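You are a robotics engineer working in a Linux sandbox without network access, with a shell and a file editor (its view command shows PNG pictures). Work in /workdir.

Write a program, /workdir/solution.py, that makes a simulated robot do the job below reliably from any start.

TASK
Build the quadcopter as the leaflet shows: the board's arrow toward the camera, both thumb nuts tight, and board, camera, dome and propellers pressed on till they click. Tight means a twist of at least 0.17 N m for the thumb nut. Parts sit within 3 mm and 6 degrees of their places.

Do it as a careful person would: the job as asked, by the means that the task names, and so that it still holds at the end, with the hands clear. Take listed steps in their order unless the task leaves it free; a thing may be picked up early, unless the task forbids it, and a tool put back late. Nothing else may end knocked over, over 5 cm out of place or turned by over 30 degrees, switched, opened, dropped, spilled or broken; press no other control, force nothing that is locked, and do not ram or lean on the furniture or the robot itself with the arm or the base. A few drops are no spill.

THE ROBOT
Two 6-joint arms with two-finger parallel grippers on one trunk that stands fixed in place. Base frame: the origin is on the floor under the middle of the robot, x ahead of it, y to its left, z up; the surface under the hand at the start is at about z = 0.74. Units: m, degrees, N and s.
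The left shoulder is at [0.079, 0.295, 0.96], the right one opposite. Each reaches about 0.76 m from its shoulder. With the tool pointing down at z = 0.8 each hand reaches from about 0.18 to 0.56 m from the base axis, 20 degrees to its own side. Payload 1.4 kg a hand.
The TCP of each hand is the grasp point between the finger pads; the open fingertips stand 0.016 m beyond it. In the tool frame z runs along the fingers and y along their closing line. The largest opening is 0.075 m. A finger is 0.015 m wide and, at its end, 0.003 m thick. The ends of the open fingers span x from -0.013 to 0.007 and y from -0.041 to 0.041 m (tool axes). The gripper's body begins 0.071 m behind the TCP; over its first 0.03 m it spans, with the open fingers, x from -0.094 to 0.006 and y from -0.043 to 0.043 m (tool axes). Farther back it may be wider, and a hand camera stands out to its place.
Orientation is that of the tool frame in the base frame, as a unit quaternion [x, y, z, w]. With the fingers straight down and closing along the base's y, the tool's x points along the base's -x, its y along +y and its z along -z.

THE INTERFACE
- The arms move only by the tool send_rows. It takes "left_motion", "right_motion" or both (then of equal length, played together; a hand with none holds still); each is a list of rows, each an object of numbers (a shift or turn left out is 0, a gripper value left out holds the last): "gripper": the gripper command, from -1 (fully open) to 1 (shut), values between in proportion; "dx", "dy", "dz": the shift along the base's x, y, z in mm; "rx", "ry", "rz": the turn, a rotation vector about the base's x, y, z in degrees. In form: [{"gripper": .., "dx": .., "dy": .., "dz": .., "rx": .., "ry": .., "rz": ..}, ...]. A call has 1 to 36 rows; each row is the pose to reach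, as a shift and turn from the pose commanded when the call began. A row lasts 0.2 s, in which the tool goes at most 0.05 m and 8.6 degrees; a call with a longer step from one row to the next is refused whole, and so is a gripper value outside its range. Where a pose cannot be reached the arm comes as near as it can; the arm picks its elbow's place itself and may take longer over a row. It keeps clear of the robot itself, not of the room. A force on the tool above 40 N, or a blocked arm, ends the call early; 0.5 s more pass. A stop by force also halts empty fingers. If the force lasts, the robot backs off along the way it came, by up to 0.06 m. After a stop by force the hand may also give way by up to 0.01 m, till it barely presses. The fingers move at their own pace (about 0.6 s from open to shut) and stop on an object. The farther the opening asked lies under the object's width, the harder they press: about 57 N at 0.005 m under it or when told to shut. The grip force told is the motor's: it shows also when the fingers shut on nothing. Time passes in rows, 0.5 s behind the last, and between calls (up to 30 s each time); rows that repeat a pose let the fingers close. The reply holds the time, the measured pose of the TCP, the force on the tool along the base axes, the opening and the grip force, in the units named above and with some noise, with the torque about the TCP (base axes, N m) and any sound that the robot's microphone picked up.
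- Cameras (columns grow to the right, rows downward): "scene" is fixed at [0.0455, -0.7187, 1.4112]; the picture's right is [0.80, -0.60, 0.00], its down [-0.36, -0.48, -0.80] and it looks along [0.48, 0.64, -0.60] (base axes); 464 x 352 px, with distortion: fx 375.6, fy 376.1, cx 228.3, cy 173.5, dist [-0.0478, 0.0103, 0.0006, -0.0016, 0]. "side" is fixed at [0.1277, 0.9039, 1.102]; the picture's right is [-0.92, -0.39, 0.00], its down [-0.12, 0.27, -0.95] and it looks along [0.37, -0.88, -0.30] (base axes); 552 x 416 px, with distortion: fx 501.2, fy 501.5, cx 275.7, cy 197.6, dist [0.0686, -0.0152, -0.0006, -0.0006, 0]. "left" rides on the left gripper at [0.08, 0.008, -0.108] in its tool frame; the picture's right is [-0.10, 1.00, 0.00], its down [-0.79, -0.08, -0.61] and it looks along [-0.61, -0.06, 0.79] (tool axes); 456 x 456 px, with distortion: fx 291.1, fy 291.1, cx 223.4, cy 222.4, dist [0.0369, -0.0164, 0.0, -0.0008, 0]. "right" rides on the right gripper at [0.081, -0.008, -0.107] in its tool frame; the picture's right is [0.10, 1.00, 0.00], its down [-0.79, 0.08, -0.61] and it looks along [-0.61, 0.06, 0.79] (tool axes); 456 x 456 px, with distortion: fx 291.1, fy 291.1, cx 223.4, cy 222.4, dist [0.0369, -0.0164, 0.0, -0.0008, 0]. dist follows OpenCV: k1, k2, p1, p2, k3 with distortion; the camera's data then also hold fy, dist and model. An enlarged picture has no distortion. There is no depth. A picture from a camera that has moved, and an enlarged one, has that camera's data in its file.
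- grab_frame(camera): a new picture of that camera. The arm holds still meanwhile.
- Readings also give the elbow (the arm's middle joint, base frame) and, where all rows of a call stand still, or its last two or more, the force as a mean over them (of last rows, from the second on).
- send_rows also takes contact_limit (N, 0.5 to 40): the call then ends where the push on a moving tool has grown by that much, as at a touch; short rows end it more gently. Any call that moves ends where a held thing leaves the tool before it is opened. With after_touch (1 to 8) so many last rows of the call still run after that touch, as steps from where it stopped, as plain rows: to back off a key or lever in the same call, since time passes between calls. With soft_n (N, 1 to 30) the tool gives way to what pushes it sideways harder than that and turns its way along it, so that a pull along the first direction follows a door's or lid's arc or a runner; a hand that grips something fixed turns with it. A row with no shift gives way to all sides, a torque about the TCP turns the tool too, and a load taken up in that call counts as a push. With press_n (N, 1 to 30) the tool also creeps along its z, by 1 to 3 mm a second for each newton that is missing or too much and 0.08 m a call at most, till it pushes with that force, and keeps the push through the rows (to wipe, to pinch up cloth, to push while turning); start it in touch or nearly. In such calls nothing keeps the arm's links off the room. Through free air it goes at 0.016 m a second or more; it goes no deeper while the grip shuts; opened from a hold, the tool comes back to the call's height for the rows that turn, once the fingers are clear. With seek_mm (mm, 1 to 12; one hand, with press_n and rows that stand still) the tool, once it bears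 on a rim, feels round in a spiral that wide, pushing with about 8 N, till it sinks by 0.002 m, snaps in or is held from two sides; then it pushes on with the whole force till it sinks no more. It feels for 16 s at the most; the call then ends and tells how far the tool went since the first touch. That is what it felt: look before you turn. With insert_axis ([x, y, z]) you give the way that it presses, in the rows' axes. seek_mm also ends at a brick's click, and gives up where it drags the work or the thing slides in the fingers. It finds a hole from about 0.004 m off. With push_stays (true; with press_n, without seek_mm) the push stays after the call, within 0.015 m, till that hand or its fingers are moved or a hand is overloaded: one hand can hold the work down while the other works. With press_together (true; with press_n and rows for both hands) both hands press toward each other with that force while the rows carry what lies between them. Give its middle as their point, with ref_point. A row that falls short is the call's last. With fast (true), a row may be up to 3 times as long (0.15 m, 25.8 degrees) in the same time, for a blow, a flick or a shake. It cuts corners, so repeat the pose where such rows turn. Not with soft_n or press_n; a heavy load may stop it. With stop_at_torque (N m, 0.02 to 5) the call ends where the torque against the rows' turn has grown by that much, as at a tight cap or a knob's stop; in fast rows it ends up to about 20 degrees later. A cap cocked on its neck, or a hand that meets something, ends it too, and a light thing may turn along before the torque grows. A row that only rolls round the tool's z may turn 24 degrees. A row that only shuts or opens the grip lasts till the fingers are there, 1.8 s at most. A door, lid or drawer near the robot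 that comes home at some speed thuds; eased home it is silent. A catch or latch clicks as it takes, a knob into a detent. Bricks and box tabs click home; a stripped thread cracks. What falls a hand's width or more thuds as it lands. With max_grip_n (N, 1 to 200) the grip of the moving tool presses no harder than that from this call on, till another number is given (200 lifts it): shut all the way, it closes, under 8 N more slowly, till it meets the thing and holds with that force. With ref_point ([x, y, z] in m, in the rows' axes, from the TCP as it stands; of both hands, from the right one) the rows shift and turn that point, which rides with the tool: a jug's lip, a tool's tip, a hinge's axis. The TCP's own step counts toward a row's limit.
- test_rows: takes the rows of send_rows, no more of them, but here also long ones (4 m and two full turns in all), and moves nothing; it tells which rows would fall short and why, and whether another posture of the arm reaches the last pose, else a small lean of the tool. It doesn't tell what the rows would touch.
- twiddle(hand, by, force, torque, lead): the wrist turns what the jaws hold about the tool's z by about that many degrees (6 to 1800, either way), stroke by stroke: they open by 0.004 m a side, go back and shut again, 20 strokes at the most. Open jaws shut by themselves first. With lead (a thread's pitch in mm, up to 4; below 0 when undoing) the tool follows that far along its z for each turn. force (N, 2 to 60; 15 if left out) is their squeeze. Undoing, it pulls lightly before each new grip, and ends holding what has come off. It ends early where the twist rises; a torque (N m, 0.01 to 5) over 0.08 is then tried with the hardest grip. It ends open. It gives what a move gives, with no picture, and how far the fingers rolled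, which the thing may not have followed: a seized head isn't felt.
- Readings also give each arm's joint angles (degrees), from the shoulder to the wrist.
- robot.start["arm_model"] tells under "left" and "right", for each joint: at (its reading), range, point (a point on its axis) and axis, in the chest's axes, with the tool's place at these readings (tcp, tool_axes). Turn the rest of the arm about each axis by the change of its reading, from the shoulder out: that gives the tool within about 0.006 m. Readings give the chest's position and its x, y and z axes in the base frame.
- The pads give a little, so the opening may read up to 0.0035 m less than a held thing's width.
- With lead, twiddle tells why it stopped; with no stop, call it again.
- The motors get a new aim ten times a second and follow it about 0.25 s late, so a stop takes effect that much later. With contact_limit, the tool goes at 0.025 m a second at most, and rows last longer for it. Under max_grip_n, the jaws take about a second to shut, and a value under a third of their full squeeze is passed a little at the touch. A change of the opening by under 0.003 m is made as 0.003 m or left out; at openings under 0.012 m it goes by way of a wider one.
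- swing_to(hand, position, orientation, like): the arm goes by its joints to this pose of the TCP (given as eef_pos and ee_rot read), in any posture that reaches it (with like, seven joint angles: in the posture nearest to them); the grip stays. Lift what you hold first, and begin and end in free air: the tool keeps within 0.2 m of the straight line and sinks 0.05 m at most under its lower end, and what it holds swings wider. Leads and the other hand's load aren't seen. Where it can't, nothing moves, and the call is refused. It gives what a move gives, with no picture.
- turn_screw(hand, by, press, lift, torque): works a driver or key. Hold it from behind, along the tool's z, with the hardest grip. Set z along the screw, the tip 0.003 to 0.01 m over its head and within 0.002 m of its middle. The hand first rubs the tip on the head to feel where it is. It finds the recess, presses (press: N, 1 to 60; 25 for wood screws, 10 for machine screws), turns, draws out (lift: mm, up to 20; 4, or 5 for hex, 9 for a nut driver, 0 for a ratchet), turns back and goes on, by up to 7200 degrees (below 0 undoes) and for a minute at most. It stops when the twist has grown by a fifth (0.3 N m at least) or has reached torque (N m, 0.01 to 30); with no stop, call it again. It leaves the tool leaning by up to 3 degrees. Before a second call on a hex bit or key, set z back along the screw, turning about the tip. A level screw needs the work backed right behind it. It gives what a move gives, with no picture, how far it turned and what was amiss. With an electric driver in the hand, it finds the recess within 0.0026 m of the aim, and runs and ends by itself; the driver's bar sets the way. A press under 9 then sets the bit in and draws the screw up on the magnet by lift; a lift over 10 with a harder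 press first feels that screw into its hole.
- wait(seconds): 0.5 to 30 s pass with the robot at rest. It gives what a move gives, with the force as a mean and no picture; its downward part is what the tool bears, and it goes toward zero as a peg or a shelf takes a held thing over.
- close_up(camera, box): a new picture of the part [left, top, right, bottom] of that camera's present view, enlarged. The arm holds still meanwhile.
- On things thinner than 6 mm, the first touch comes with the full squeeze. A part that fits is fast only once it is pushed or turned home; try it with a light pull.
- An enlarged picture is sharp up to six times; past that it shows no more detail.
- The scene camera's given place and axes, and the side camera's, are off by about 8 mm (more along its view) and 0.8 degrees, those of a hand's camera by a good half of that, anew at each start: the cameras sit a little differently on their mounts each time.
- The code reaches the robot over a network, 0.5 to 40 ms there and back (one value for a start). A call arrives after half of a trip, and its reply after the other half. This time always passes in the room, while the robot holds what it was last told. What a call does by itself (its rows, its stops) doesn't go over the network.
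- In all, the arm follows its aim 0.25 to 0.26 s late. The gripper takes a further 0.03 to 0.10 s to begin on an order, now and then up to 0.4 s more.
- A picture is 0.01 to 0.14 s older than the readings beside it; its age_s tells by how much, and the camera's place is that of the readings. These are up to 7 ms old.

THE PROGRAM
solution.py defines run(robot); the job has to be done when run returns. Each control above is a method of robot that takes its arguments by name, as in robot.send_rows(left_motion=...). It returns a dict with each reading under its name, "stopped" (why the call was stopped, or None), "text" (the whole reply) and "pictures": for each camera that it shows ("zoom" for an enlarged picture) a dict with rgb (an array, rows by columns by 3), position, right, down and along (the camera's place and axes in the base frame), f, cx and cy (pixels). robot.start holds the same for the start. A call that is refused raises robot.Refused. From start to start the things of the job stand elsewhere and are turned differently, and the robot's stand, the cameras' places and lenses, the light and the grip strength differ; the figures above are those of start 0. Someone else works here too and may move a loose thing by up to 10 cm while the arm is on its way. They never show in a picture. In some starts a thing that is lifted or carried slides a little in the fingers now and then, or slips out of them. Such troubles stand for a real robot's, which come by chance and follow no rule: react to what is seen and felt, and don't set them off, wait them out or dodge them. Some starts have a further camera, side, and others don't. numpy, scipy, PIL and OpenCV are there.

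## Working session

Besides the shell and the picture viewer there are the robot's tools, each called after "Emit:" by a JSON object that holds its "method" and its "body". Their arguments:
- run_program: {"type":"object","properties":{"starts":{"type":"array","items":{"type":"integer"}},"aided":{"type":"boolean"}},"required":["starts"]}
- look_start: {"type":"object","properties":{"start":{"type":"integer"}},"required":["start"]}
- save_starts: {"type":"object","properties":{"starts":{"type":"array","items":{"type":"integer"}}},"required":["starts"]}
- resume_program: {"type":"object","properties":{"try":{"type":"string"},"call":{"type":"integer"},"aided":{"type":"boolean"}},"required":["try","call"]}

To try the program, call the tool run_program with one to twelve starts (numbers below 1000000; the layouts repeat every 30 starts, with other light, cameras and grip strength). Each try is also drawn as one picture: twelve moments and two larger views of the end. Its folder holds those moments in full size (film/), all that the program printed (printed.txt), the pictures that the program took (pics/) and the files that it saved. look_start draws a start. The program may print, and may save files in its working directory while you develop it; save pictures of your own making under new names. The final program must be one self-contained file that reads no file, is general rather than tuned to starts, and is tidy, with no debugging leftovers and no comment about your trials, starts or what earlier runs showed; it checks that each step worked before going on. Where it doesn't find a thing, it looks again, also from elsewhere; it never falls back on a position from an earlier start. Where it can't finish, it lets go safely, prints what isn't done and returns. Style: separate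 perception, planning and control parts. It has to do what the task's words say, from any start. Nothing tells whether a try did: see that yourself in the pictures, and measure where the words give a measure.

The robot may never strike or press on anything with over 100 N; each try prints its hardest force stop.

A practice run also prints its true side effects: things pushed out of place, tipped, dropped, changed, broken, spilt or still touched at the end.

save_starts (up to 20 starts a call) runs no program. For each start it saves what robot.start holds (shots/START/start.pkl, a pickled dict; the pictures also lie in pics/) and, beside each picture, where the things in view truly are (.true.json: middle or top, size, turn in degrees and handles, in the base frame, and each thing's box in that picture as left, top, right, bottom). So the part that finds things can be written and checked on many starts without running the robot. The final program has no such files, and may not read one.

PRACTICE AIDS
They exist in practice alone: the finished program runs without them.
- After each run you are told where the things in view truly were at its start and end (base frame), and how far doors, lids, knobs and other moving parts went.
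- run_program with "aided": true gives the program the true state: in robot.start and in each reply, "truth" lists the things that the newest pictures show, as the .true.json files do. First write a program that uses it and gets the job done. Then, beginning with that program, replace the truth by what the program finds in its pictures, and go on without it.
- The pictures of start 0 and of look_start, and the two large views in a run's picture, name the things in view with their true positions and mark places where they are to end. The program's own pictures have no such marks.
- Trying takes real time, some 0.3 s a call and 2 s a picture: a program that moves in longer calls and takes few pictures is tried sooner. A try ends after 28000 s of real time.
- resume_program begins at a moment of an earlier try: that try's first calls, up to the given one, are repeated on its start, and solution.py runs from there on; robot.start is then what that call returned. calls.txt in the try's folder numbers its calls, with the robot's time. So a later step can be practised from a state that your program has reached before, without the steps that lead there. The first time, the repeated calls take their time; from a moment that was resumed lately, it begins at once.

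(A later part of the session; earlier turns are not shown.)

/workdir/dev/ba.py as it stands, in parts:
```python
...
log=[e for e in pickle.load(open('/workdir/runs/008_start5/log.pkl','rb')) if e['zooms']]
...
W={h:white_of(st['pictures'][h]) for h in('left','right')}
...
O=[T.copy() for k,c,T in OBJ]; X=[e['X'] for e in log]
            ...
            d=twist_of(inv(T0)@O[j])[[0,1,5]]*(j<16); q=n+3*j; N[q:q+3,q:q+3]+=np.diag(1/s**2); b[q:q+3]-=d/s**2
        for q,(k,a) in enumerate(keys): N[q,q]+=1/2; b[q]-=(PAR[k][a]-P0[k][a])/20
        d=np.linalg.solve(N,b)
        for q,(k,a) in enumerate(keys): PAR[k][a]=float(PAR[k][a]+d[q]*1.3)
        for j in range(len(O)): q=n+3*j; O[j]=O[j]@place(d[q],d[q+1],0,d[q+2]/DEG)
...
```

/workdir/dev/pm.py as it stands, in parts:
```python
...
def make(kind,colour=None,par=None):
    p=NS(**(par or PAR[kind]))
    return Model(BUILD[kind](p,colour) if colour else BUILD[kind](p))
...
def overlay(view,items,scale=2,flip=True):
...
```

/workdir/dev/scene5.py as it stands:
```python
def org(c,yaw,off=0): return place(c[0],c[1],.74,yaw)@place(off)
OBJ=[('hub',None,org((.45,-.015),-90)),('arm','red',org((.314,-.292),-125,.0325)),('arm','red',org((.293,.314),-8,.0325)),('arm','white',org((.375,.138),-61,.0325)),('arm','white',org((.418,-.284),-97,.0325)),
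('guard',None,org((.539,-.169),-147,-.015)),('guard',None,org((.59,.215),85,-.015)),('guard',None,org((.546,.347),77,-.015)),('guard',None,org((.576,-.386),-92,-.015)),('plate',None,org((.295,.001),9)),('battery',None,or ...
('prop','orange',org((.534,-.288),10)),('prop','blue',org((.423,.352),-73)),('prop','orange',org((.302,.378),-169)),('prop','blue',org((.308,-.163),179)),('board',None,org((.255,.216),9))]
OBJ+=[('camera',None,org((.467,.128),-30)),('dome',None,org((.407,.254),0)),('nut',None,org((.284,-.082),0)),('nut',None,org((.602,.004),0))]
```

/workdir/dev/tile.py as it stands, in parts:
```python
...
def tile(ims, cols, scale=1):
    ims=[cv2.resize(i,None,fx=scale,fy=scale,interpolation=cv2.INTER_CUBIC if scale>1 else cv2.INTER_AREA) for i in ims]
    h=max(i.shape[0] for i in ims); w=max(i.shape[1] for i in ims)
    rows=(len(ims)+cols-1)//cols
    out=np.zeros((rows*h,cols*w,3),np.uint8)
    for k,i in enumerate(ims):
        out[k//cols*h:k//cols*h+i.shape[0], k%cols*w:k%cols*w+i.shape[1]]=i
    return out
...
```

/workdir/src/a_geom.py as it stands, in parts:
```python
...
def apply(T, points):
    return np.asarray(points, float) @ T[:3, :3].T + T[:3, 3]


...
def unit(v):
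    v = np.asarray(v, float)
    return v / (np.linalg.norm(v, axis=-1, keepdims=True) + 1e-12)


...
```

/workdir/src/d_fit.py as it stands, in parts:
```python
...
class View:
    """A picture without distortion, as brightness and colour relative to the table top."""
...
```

```bash
cd /workdir; export OMP_NUM_THREADS=1 OPENBLAS_NUM_THREADS=1; cat > dev/setp.py <<'E'
import json,sys
P=json.load(open('/workdir/dev/par.json'))
for a in sys.argv[1:]:
    k,v=a.split('='); k,n=k.split('.'); P[k][n]=float(v)
json.dump(P,open('/workdir/dev/par.json','w'))
E
sed -i 's/b\[q\]-=(PAR\[k\]\[a\]-P0\[k\]\[a\])\/20/pass/; s/d\[q\]\*1.3/d[q]/' dev/ba.py
python3 dev/setp.py hub.sh0=42 hub.sh=43 hub.sr1=2.2 arm.H0=22.3 arm.H=23 arm.R1=19.7 arm.z1=23 arm.sh0=41.5 arm.gh0=29.5 arm.gh=31 arm.gr=2 arm.fw=6.5 guard.e0=4 guard.eh=9 board.z0=7 board.z1=8.6 board.ch=10 board.ah=10 camera.lr1=6 camera.l0=20 camera.l1=21 plate.wi=19 plate.li=38 plate.lo=41
python3 dev/ba.py "[14,12,10,8,6,5,4,4]"
cat > dev/ov.py <<'E'
import sys; sys.path.insert(0,'/workdir/dev')
from ba import *
ms=[make(k,c) for k,c,T in OBJ]; ims=[]
for a in sys.argv[1:]:
    kind,ranks=a.split(':'); C=[]
    for i,(e,x) in enumerate(zip(log,X)):
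        for z,p in enumerate(e['zooms']):
            for j,(k,c,_) in enumerate(OBJ):
                if k!=kind: continue
                T=x@O[j]; c=apply(T,ms[j].corners); px=c[:,:2]/c[:,2:]*p['f']+[p['cx'],p['cy']]
                ins=((px>0)&(px<456)).all(1).mean()
                if ins>.25 and c[:,2].min()>0: C.append((-p['f']/T[2,3]*ins**.5*(1.2-abs(unit(T[:3,3])@T[:3,2])),i,z,j))
    C.sort()
    for r in map(int,ranks.split(',')):
        _,i,z,j=C[r]; v=View(log[i]['zooms'][z],W[log[i]['h']]); ims.append(overlay(v,[(ms[j],X[i]@O[j]),(g,TG[log[i]['h']])],1.42))
cv2.imwrite('/workdir/v/a.png',tile(ims,3))
E
python3 dev/ov.py hub:0,1,2 arm:0,1,2 guard:0,1 board:0
```

```text
14 {'hub': 0.72, 'arm': 0.64, 'guard': 0.73, 'plate': 0.57, 'battery': 0.79, 'board': 0.27, 'camera': 0.71, 'nut': 0.73, 'dome': 0.62, 'prop': 0.66} 12
12 {'hub': 0.7, 'arm': 0.69, 'guard': 0.72, 'plate': 0.62, 'battery': 0.75, 'board': 0.51, 'camera': 0.74, 'nut': 0.7, 'dome': 0.59, 'prop': 0.65} 15
10 {'hub': 0.69, 'arm': 0.69, 'guard': 0.73, 'plate': 0.61, 'battery': 0.75, 'board': 0.64, 'camera': 0.75, 'nut': 0.71, 'dome': 0.59, 'prop': 0.65} 14
8 {'hub': 0.73, 'arm': 0.74, 'guard': 0.78, 'plate': 0.67, 'battery': 0.8, 'board': 0.73, 'camera': 0.78, 'nut': 0.73, 'dome': 0.67, 'prop': 0.67} 15
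6 {'hub': 0.74, 'arm': 0.76, 'guard': 0.78, 'plate': 0.68, 'battery': 0.8, 'board': 0.74, 'camera': 0.79, 'nut': 0.75, 'dome': 0.68, 'prop': 0.68} 14
5 {'hub': 0.75, 'arm': 0.77, 'guard': 0.78, 'plate': 0.7, 'battery': 0.81, 'board': 0.74, 'camera': 0.8, 'nut': 0.74, 'dome': 0.69, 'prop': 0.68} 13
4 {'hub': 0.76, 'arm': 0.77, 'guard': 0.81, 'plate': 0.72, 'battery': 0.81, 'board': 0.75, 'camera': 0.8, 'nut': 0.75, 'dome': 0.69, 'prop': 0.68} 12
4 {'hub': 0.76, 'arm': 0.78, 'guard': 0.81, 'plate': 0.74, 'battery': 0.82, 'board': 0.76, 'camera': 0.81, 'nut': 0.74, 'dome': 0.69, 'prop': 0.68} 13
hub t=10.03 e=28.27 p0=33.02 p1=66.21 pw=8.07 g0=39.08 g1=59.15 gr=2.45 gh0=19.52 gr1=1.47 gh=21.04 sx=52.11 hr=5.34 hh=23.70 hph=59.87 sr=2.86 sh0=40.44 sr1=1.95 sh=41.82 yx=15.03 yw=2.57 yl=15.09 cx=13.27 cw=1.02 cy0=47.25 cy1=65.90 ch=13.91 b0=18.96 b1=21.31 bl=7.59 bh=13.86 dl=7.56 d0=45.04 d1=47.14 aw=7.13 a0=26.99 a1=40.24 my=58.16 mr=5.92 mh0=59.40 mr1=5.11 mh=60.14 nr=3.02 nh0=65.59 nr1=2.08 nh=67.07
arm R=20.37 H0=23.92 R1=20.65 H=23.88 x0=86.07 x1=52.32 w=7.94 z0=10.19 z1=23.56 w2=8.00 z2=23.15 f0=45.74 fw=7.68 hr=2.98 h0=79.15 h1=59.16 gx=28.01 gr=1.88 gh0=30.42 gr1=1.07 gh=31.78 w0=51.09 w1=36.09 ww=2.80 wh=24.39 wy=0.72 br=13.87 bh=36.76 sr=13.93 sh0=40.24 sr1=12.12 sh=43.05 dx=8.82 dr=2.26 dp=0.00 dp2=-0.00 nr=2.53 nh0=49.36 nr1=1.57 nh=50.89
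guard ri=14.93 ro=19.64 h=11.84 ex=28.06 ei=2.58 eo=6.61 e0=4.75 eh=4.74 ai=56.11 ao=59.18 aa=70.03 az0=20.92 az1=27.93 sa=62.01 sw=1.88 sh=3.39 pi=56.47 po=58.92 pw=1.88
plate a=42.10 b=44.13 c=14.06 t=4.07 e=61.99 ew=11.86 et=3.75 hx=52.17 hr=3.69 wi=19.41 wo=22.10 li=38.40 lo=40.77 h=15.96
battery a=18.37 b=36.99 h=30.12 c=2.20 la=15.62 lb=7.10
board a=18.03 z0=8.05 z1=10.63 rx=15.18 rw=2.75 rl=17.78 c=4.57 cy=-0.03 ch=11.97 aw=6.99 a0=6.97 a1=17.02 ah=12.33
camera a=11.06 b=9.06 h=24.06 c=2.02 lr=7.08 l0=19.47 lr1=6.41 l1=20.07 lz=13.07
nut r0=7.45 z0=9.06 r=12.33 h=21.02 dr=4.46
dome r=17.09 z0=12.03 r1=12.07 h=16.09
prop r=7.55 z0=13.97 r1=4.54 h=16.05 pitch=-18.76 w=8.77 t=1.09 c=25.82 l=23.82 bz=4.88
```

View /workdir/v/a.png

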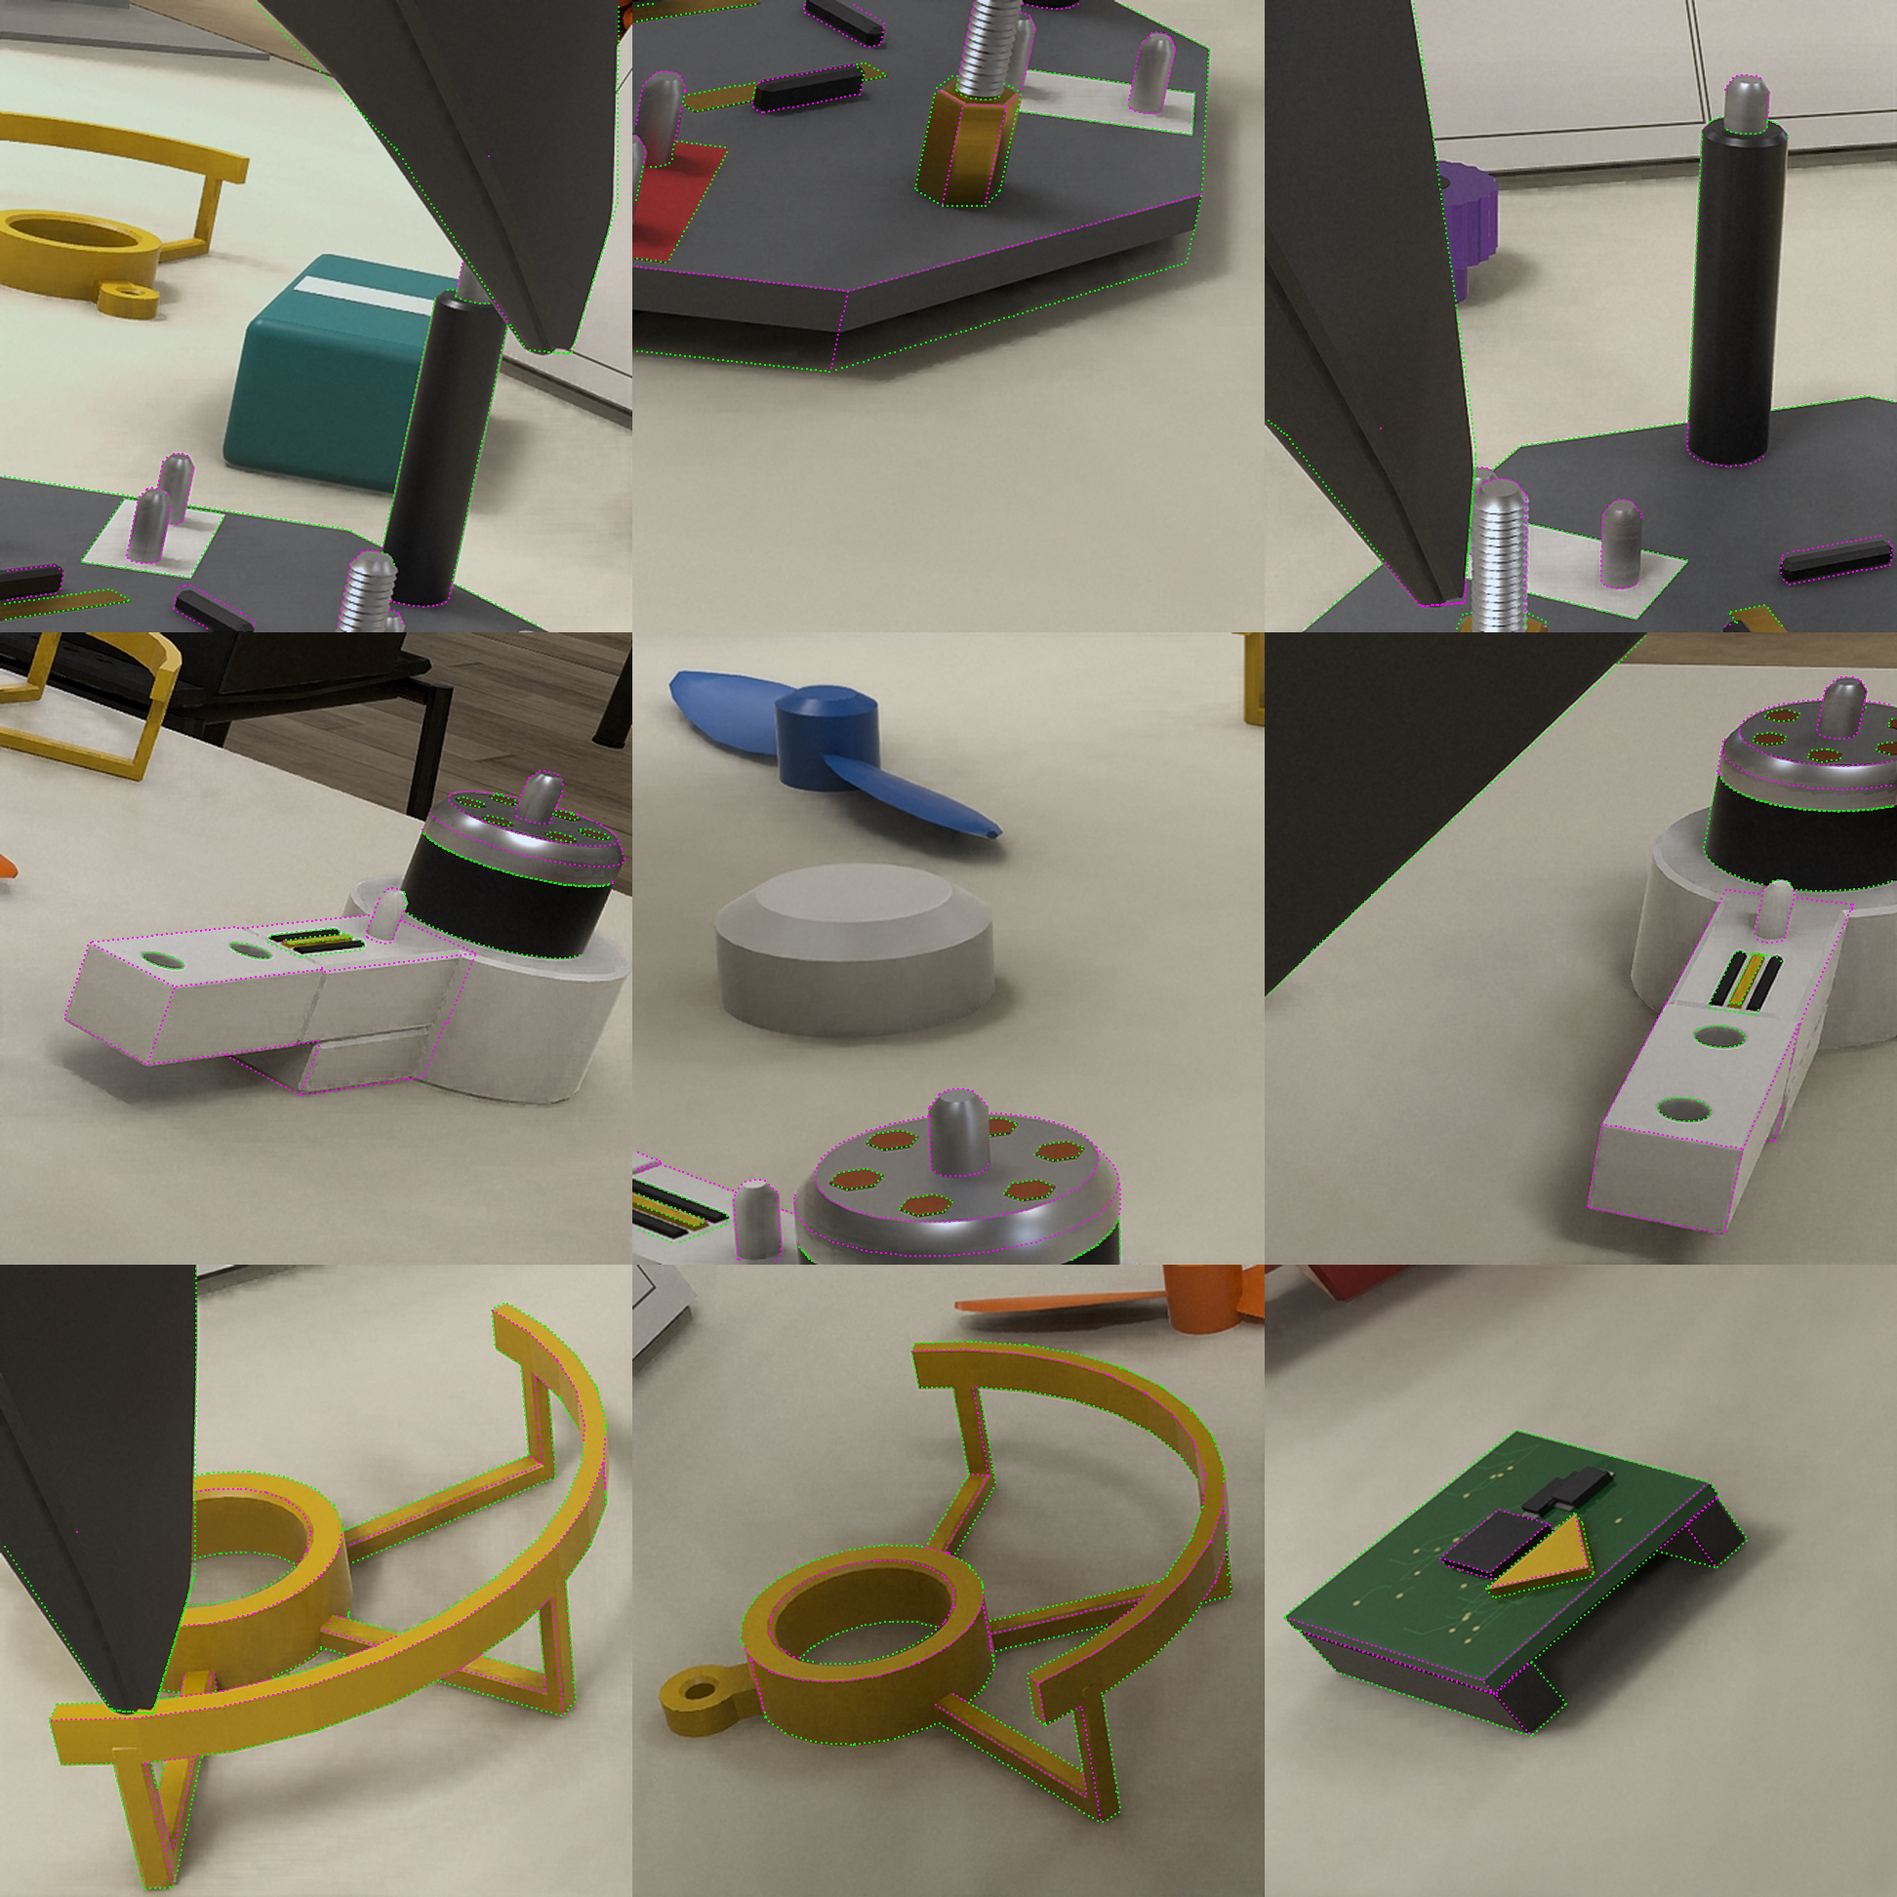

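```bash
cd /workdir && ls -la . src dev runs
```

```text
.:
total 76
drwxr-xr-x  9 agent agent  4096 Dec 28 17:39 .
drwxr-xr-x 22 root  root   4096 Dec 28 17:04 ..
drwxr-xr-x  2 agent agent  4096 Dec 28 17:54 dev
drwxr-xr-x  2 agent agent  4096 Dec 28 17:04 pics
drwxr-xr-x  8 agent agent  4096 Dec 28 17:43 runs
drwxr-xr-x 32 agent agent  4096 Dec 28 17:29 shots
-rw-r--r--  1 agent agent 36340 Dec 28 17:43 solution.py
drwxr-xr-x  2 agent agent  4096 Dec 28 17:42 src
drwxr-xr-x  3 agent agent  4096 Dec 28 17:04 start0
drwxr-xr-x  2 agent agent  4096 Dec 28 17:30 v

dev:
total 220
drwxr-xr-x 2 agent agent  4096 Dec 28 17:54 .
drwxr-xr-x 9 agent agent  4096 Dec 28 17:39 ..
-rw-r--r-- 1 agent agent 77736 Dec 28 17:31 allt.pkl
-rw-r--r-- 1 agent agent 41305 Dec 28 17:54 ba.pkl
-rw-r--r-- 1 agent agent  4172 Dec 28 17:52 ba.py
-rw-r--r-- 1 agent agent  1363 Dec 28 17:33 base.py
-rw-r--r-- 1 agent agent  2422 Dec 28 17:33 ex1.py
-rw-r--r-- 1 agent agent  1311 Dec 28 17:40 ex2.py
-rw-r--r-- 1 agent agent    93 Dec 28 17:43 ex3.py
-rw-r--r-- 1 agent agent  4945 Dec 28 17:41 fing.py
-rw-r--r-- 1 agent agent   701 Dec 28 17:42 fp.json
-rw-r--r-- 1 agent agent  2089 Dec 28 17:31 lay.py
-rw-r--r-- 1 agent agent   825 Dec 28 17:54 ov.py
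-rw-r--r-- 1 agent agent  4305 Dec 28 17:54 par.json
-rw-r--r-- 1 agent agent  6758 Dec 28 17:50 pm.py
-rw-r--r-- 1 agent agent   846 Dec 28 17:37 rect.py
-rw-r--r-- 1 agent agent   847 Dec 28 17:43 scene5.py
-rw-r--r-- 1 agent agent   186 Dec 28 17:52 setp.py
-rw-r--r-- 1 agent agent   410 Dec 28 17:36 showlog.py
-rw-r--r-- 1 agent agent  1465 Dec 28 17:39 t1.py
-rw-r--r-- 1 agent agent   950 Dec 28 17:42 t2.py
-rw-r--r-- 1 agent agent   751 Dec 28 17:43 t3.py
-rw-r--r-- 1 agent agent   615 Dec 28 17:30 tile.py

runs:
total 32
drwxr-xr-x 8 agent agent 4096 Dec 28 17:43 .
drwxr-xr-x 9 agent agent 4096 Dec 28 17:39 ..
drwxr-xr-x 4 agent agent 4096 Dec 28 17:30 003_start0
drwxr-xr-x 4 agent agent 4096 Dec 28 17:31 004_start0
drwxr-xr-x 4 agent agent 4096 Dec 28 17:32 005_start0
drwxr-xr-x 4 agent agent 4096 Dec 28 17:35 006_start0
drwxr-xr-x 4 agent agent 4096 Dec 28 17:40 007_start0
drwxr-xr-x 4 agent agent 4096 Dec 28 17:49 008_start5

src:
total 36
drwxr-xr-x 2 agent agent  4096 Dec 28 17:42 .
drwxr-xr-x 9 agent agent  4096 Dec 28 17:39 ..
-rw-r--r-- 1 agent agent  2478 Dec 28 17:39 a_geom.py
-rw-r--r-- 1 agent agent  7825 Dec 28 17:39 b_solid.py
-rw-r--r-- 1 agent agent 10594 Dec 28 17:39 d_fit.py
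-rw-r--r-- 1 agent agent  3512 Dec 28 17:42 e_kin.py
```

```bash
cd /workdir && cat src/a_geom.py src/b_solid.py
```

```text
"""Builds the kit quadcopter as its leaflet shows.

Perception: every part has a solid model whose edges are fitted to the hand cameras' pictures.
Planning:   chooses where to build, which hand and grip to use, and where to set things aside.
Control:    closes the loop on the readings and on the fitted poses, and checks every step.
"""
import itertools
import math

import cv2
import numpy as np
from scipy.spatial.transform import Rotation

# ======================================================================================
# Geometry
# ======================================================================================

MM = 1e-3
DEG = math.pi / 180


def pose(rotation=None, position=(0, 0, 0)):
    T = np.eye(4)
    if rotation is not None:
        T[:3, :3] = rotation
    T[:3, 3] = position
    return T


def inv(T):
    return pose(T[:3, :3].T, -T[:3, :3].T @ T[:3, 3])


def apply(T, points):
    return np.asarray(points, float) @ T[:3, :3].T + T[:3, 3]


def turn(vector):
    return cv2.Rodrigues(np.asarray(vector, float))[0]


def turn_of(R):
    return Rotation.from_matrix(R).as_rotvec()


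def rx(degrees):
    return turn([degrees * DEG, 0, 0])


def ry(degrees):
    return turn([0, degrees * DEG, 0])


def rz(degrees):
    return turn([0, 0, degrees * DEG])


def place(x=0.0, y=0.0, z=0.0, yaw=0.0):
    return pose(rz(yaw), (x, y, z))


def yaw_of(T):
    return math.degrees(math.atan2(T[1, 0] - T[0, 1], T[0, 0] + T[1, 1]))


def tilt_of(T):
    return math.degrees(math.acos(np.clip(T[2, 2], -1, 1)))


def wrap(degrees, period=360.0):
    return (degrees + period / 2) % period - period / 2


def twist(step):
    """The pose that a shift and a rotation vector make."""
    return pose(turn(step[3:]), step[:3])


def twist_of(T):
    return np.r_[T[:3, 3], turn_of(T[:3, :3])]


def skew(v):
    return np.array([[0, -v[2], v[1]], [v[2], 0, -v[0]], [-v[1], v[0], 0]])


def adjoint(T):
    """Carries a small twist from the frame T into the frame that T is given in."""
    R = T[:3, :3]
    return np.block([[R, skew(T[:3, 3]) @ R], [np.zeros((3, 3)), R]])


def spread(shift_mm, turn_deg):
    """Covariance of a twist from its standard deviations (one for all axes, or three)."""
    return np.diag(np.r_[np.ones(3) * shift_mm * MM, np.ones(3) * turn_deg * DEG] ** 2)


def unit(v):
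    v = np.asarray(v, float)
    return v / (np.linalg.norm(v, axis=-1, keepdims=True) + 1e-12)


def length(v):
    return float(np.linalg.norm(v))


# ======================================================================================
# Perception: solid models
# ======================================================================================

# Colours as a share of the table top's red, green and blue.
COLOURS = {
    'table': (0.95, 0.95, 0.95), 'white': (1.0, 1.01, 1.1), 'steel': (0.7, 0.72, 0.8), 'grey': (0.37, 0.4, 0.47),
    'black': (0.17, 0.17, 0.2), 'gripper': (0.25, 0.25, 0.28), 'hole': (0.3, 0.2, 0.22), 'red': (0.8, 0.22, 0.27),
    'orange': (1.05, 0.52, 0.23), 'yellow': (0.95, 0.75, 0.2), 'brass': (0.6, 0.45, 0.15), 'green': (0.18, 0.45, 0.23),
    'teal': (0.2, 0.58, 0.72), 'blue': (0.2, 0.4, 0.87), 'purple': (0.5, 0.3, 0.87),
}
# Brightness and two amplified colour differences.
TO_FEATURE = np.array([[1 / 3, 1 / 3, 1 / 3], [1.2, -1.2, 0], [0.6, 0.6, -1.2]], np.float32)


class Solid:
    """A convex body, given as stacked rings of corners in mm, each counter-clockwise.

    Its edges are 'all' to be seen, only those 'round' its axis, only its 'outline', only its 'top' ring, or 'none'.
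    """

    def __init__(self, rings, colour, edges='all'):
        self.rings = np.asarray(rings, float)
        self.colour, self.edges = colour, edges

    def moved(self, T):
        return Solid(apply(T, self.rings * MM) / MM, self.colour, self.edges)

    def turned(self, yaw):
        return self.moved(place(yaw=yaw))


def prism(outline, z0, z1, colour, edges='all'):
    return Solid([[(x, y, z) for x, y in outline] for z in (z0, z1)], colour, edges)


def rectangle(x0, x1, y0, y1):
    return [(x0, y0), (x1, y0), (x1, y1), (x0, y1)]


def cut_rectangle(a, b, cut):
    return [(-a + cut, -b), (a - cut, -b), (a, -b + cut), (a, b - cut), (a - cut, b), (-a + cut, b), (-a, b - cut),
            (-a, -b + cut)]


def circle(x, y, radius, corners=20, phase=0.0):
    angles = phase * DEG + np.arange(corners) * 2 * math.pi / corners
    return np.c_[x + radius * np.cos(angles), y + radius * np.sin(angles)]


def box(x0, x1, y0, y1, z0, z1, colour, edges='all'):
    return prism(rectangle(x0, x1, y0, y1), z0, z1, colour, edges)


def lathe(x, y, profile, colour, corners=20, edges='round'):
    return Solid([np.c_[circle(x, y, r, corners), np.full(corners, z)] for r, z in profile], colour, edges)


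def patch(outline, z, colour):
    return prism(outline, z - 0.05, z + 0.05, colour, 'top')


def bow(x, inner, outer, start, end, z0, z1, colour, pieces):
    """A ring, or a piece of one, as a row of convex wedges."""
    a = np.linspace(start, end, pieces + 1) * DEG
    ends = [[(x + r * math.cos(t), r * math.sin(t)) for r in (inner, outer)] for t in a]
    return [prism([p[0], p[1], q[1], q[0]], z0, z1, colour) for p, q in zip(ends, ends[1:])]


class Model:
    """Solids joined into one rigid body, with its faces and edges in flat arrays (m)."""

    def __init__(self, solids):
        self.solids = solids
        corners, normals, offsets, edges, owner = [], [], [], [], []
        self.first_corner, self.first_face = [0], [0]
        for index, solid in enumerate(solids):
            rings = solid.rings * MM
            normal, anchor = self._faces(rings)
            rows = self._edges(rings.shape[0], rings.shape[1], solid.edges)
            edges.append(rows + np.array([self.first_corner[-1]] * 2 + [self.first_face[-1]] * 2 + [0]))
            owner.append(np.full(len(rows), index))
            corners.append(rings.reshape(-1, 3))
            normals.append(normal)
            offsets.append(np.sum(normal * anchor, axis=1))
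            self.first_corner.append(self.first_corner[-1] + len(corners[-1]))
            self.first_face.append(self.first_face[-1] + len(normal))
        self.corners, self.normals = np.vstack(corners), np.vstack(normals)
        self.offsets, self.edges, self.owner = np.concatenate(offsets), np.vstack(edges), np.concatenate(owner)
        self.first_corner, self.first_face = np.array(self.first_corner), np.array(self.first_face)
        self.features = np.array([COLOURS[s.colour] for s in solids]) @ TO_FEATURE.T
        bend = np.sum(self.normals[self.edges[:, 2]] * self.normals[self.edges[:, 3]], axis=1)
        self.crease = (self.edges[:, 4] > 0) & (bend < 0.9)

    @staticmethod
    def _faces(rings):
        after = np.roll(rings, -1, axis=1)
        sides = np.cross(after[1:] - rings[:-1], rings[1:] - after[:-1]).reshape(-1, 3)
        middles = ((rings[:-1] + rings[1:] + after[:-1] + after[1:]) / 4).reshape(-1, 3)
        bottom, top = (np.cross(rings[k] - rings[k, 0], after[k] - rings[k, 0]).sum(axis=0) for k in (0, -1))
        normals = np.vstack([sides, -bottom, top])
        return (normals / np.linalg.norm(normals, axis=1, keepdims=True),
                np.vstack([middles, rings[0].mean(axis=0), rings[-1].mean(axis=0)]))

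    @staticmethod
    def _edges(levels, n, kind):
        """Rows of: two corners, the two faces that meet there, and whether that may show as a crease."""
        rows, bottom = [], (levels - 1) * n
        for k in {'none': [], 'top': [levels - 1]}.get(kind, range(levels)):
            for i in range(n):
                below = bottom if k == 0 else (k - 1) * n + i
                above = bottom + 1 if k == levels - 1 else k * n + i
                rows.append((k * n + i, k * n + (i + 1) % n, below, above, kind != 'outline'))
                if k < levels - 1:
                    rows.append((k * n + i, (k + 1) * n + i, k * n + (i - 1) % n, k * n + i, kind == 'all'))
        return np.array(rows, int).reshape(-1, 5)

    def cast(self, T, rays):
        """Depth, solid and normal of what rays (x, y at depth 1) meet; T is the model's pose in the camera."""
        depth, solid, normal = np.full(len(rays), np.inf), np.full(len(rays), -1), np.zeros((len(rays), 3))
        seen = apply(T, self.corners)
        flat = seen[:, :2] / np.maximum(seen[:, 2:], 0.005)
        low, high = np.minimum.reduceat(flat, self.first_corner[:-1]), np.maximum.reduceat(flat, self.first_corner[:-1])
        x, y = rays[:, :1], rays[:, 1:]
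        ray, body = np.nonzero((x >= low[:, 0]) & (x <= high[:, 0]) & (y >= low[:, 1]) & (y <= high[:, 1]))
        if not len(ray):
            return depth, solid, normal
        normals = self.normals @ T[:3, :3].T
        offsets = self.offsets + normals @ T[:3, 3]
        counts = np.diff(self.first_face)[body]
        starts = np.cumsum(counts) - counts
        face = np.arange(counts.sum()) + np.repeat(self.first_face[body] - starts, counts)
        which = np.repeat(ray, counts)
        slope = normals[face, 0] * rays[which, 0] + normals[face, 1] * rays[which, 1] + normals[face, 2] + 1e-15
        t = offsets[face] / slope
        entering = np.where(slope < 0, t, -np.inf)
        enter = np.maximum.reduceat(entering, starts)
        leave = np.minimum.reduceat(np.where(slope > 0, t, np.inf), starts)
        through = np.maximum.reduceat(np.where(entering == np.repeat(enter, counts), face, -1), starts)
        hits = np.nonzero((enter < leave) & (enter > 0))[0]
        hits = hits[np.argsort(-enter[hits])]
        depth[ray[hits]], solid[ray[hits]], normal[ray[hits]] = enter[hits], body[hits], normals[through[hits]]
        return depth, solid, normal


def cast_all(bodies, rays):
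    """Depth, body, colour features and normal of what each ray meets first among (model, pose) pairs."""
    depth, body, normal = np.full(len(rays), 9.0), np.full(len(rays), -1), np.zeros((len(rays), 3))
    feature = np.tile(TO_FEATURE @ COLOURS['table'], (len(rays), 1))
    for index, (model, T) in enumerate(bodies):
        d, solid, n = model.cast(T, rays)
        nearer = d < depth
        depth[nearer], body[nearer], normal[nearer] = d[nearer], index, n[nearer]
        feature[nearer] = model.features[solid[nearer]]
    return depth, body, feature, normal
```

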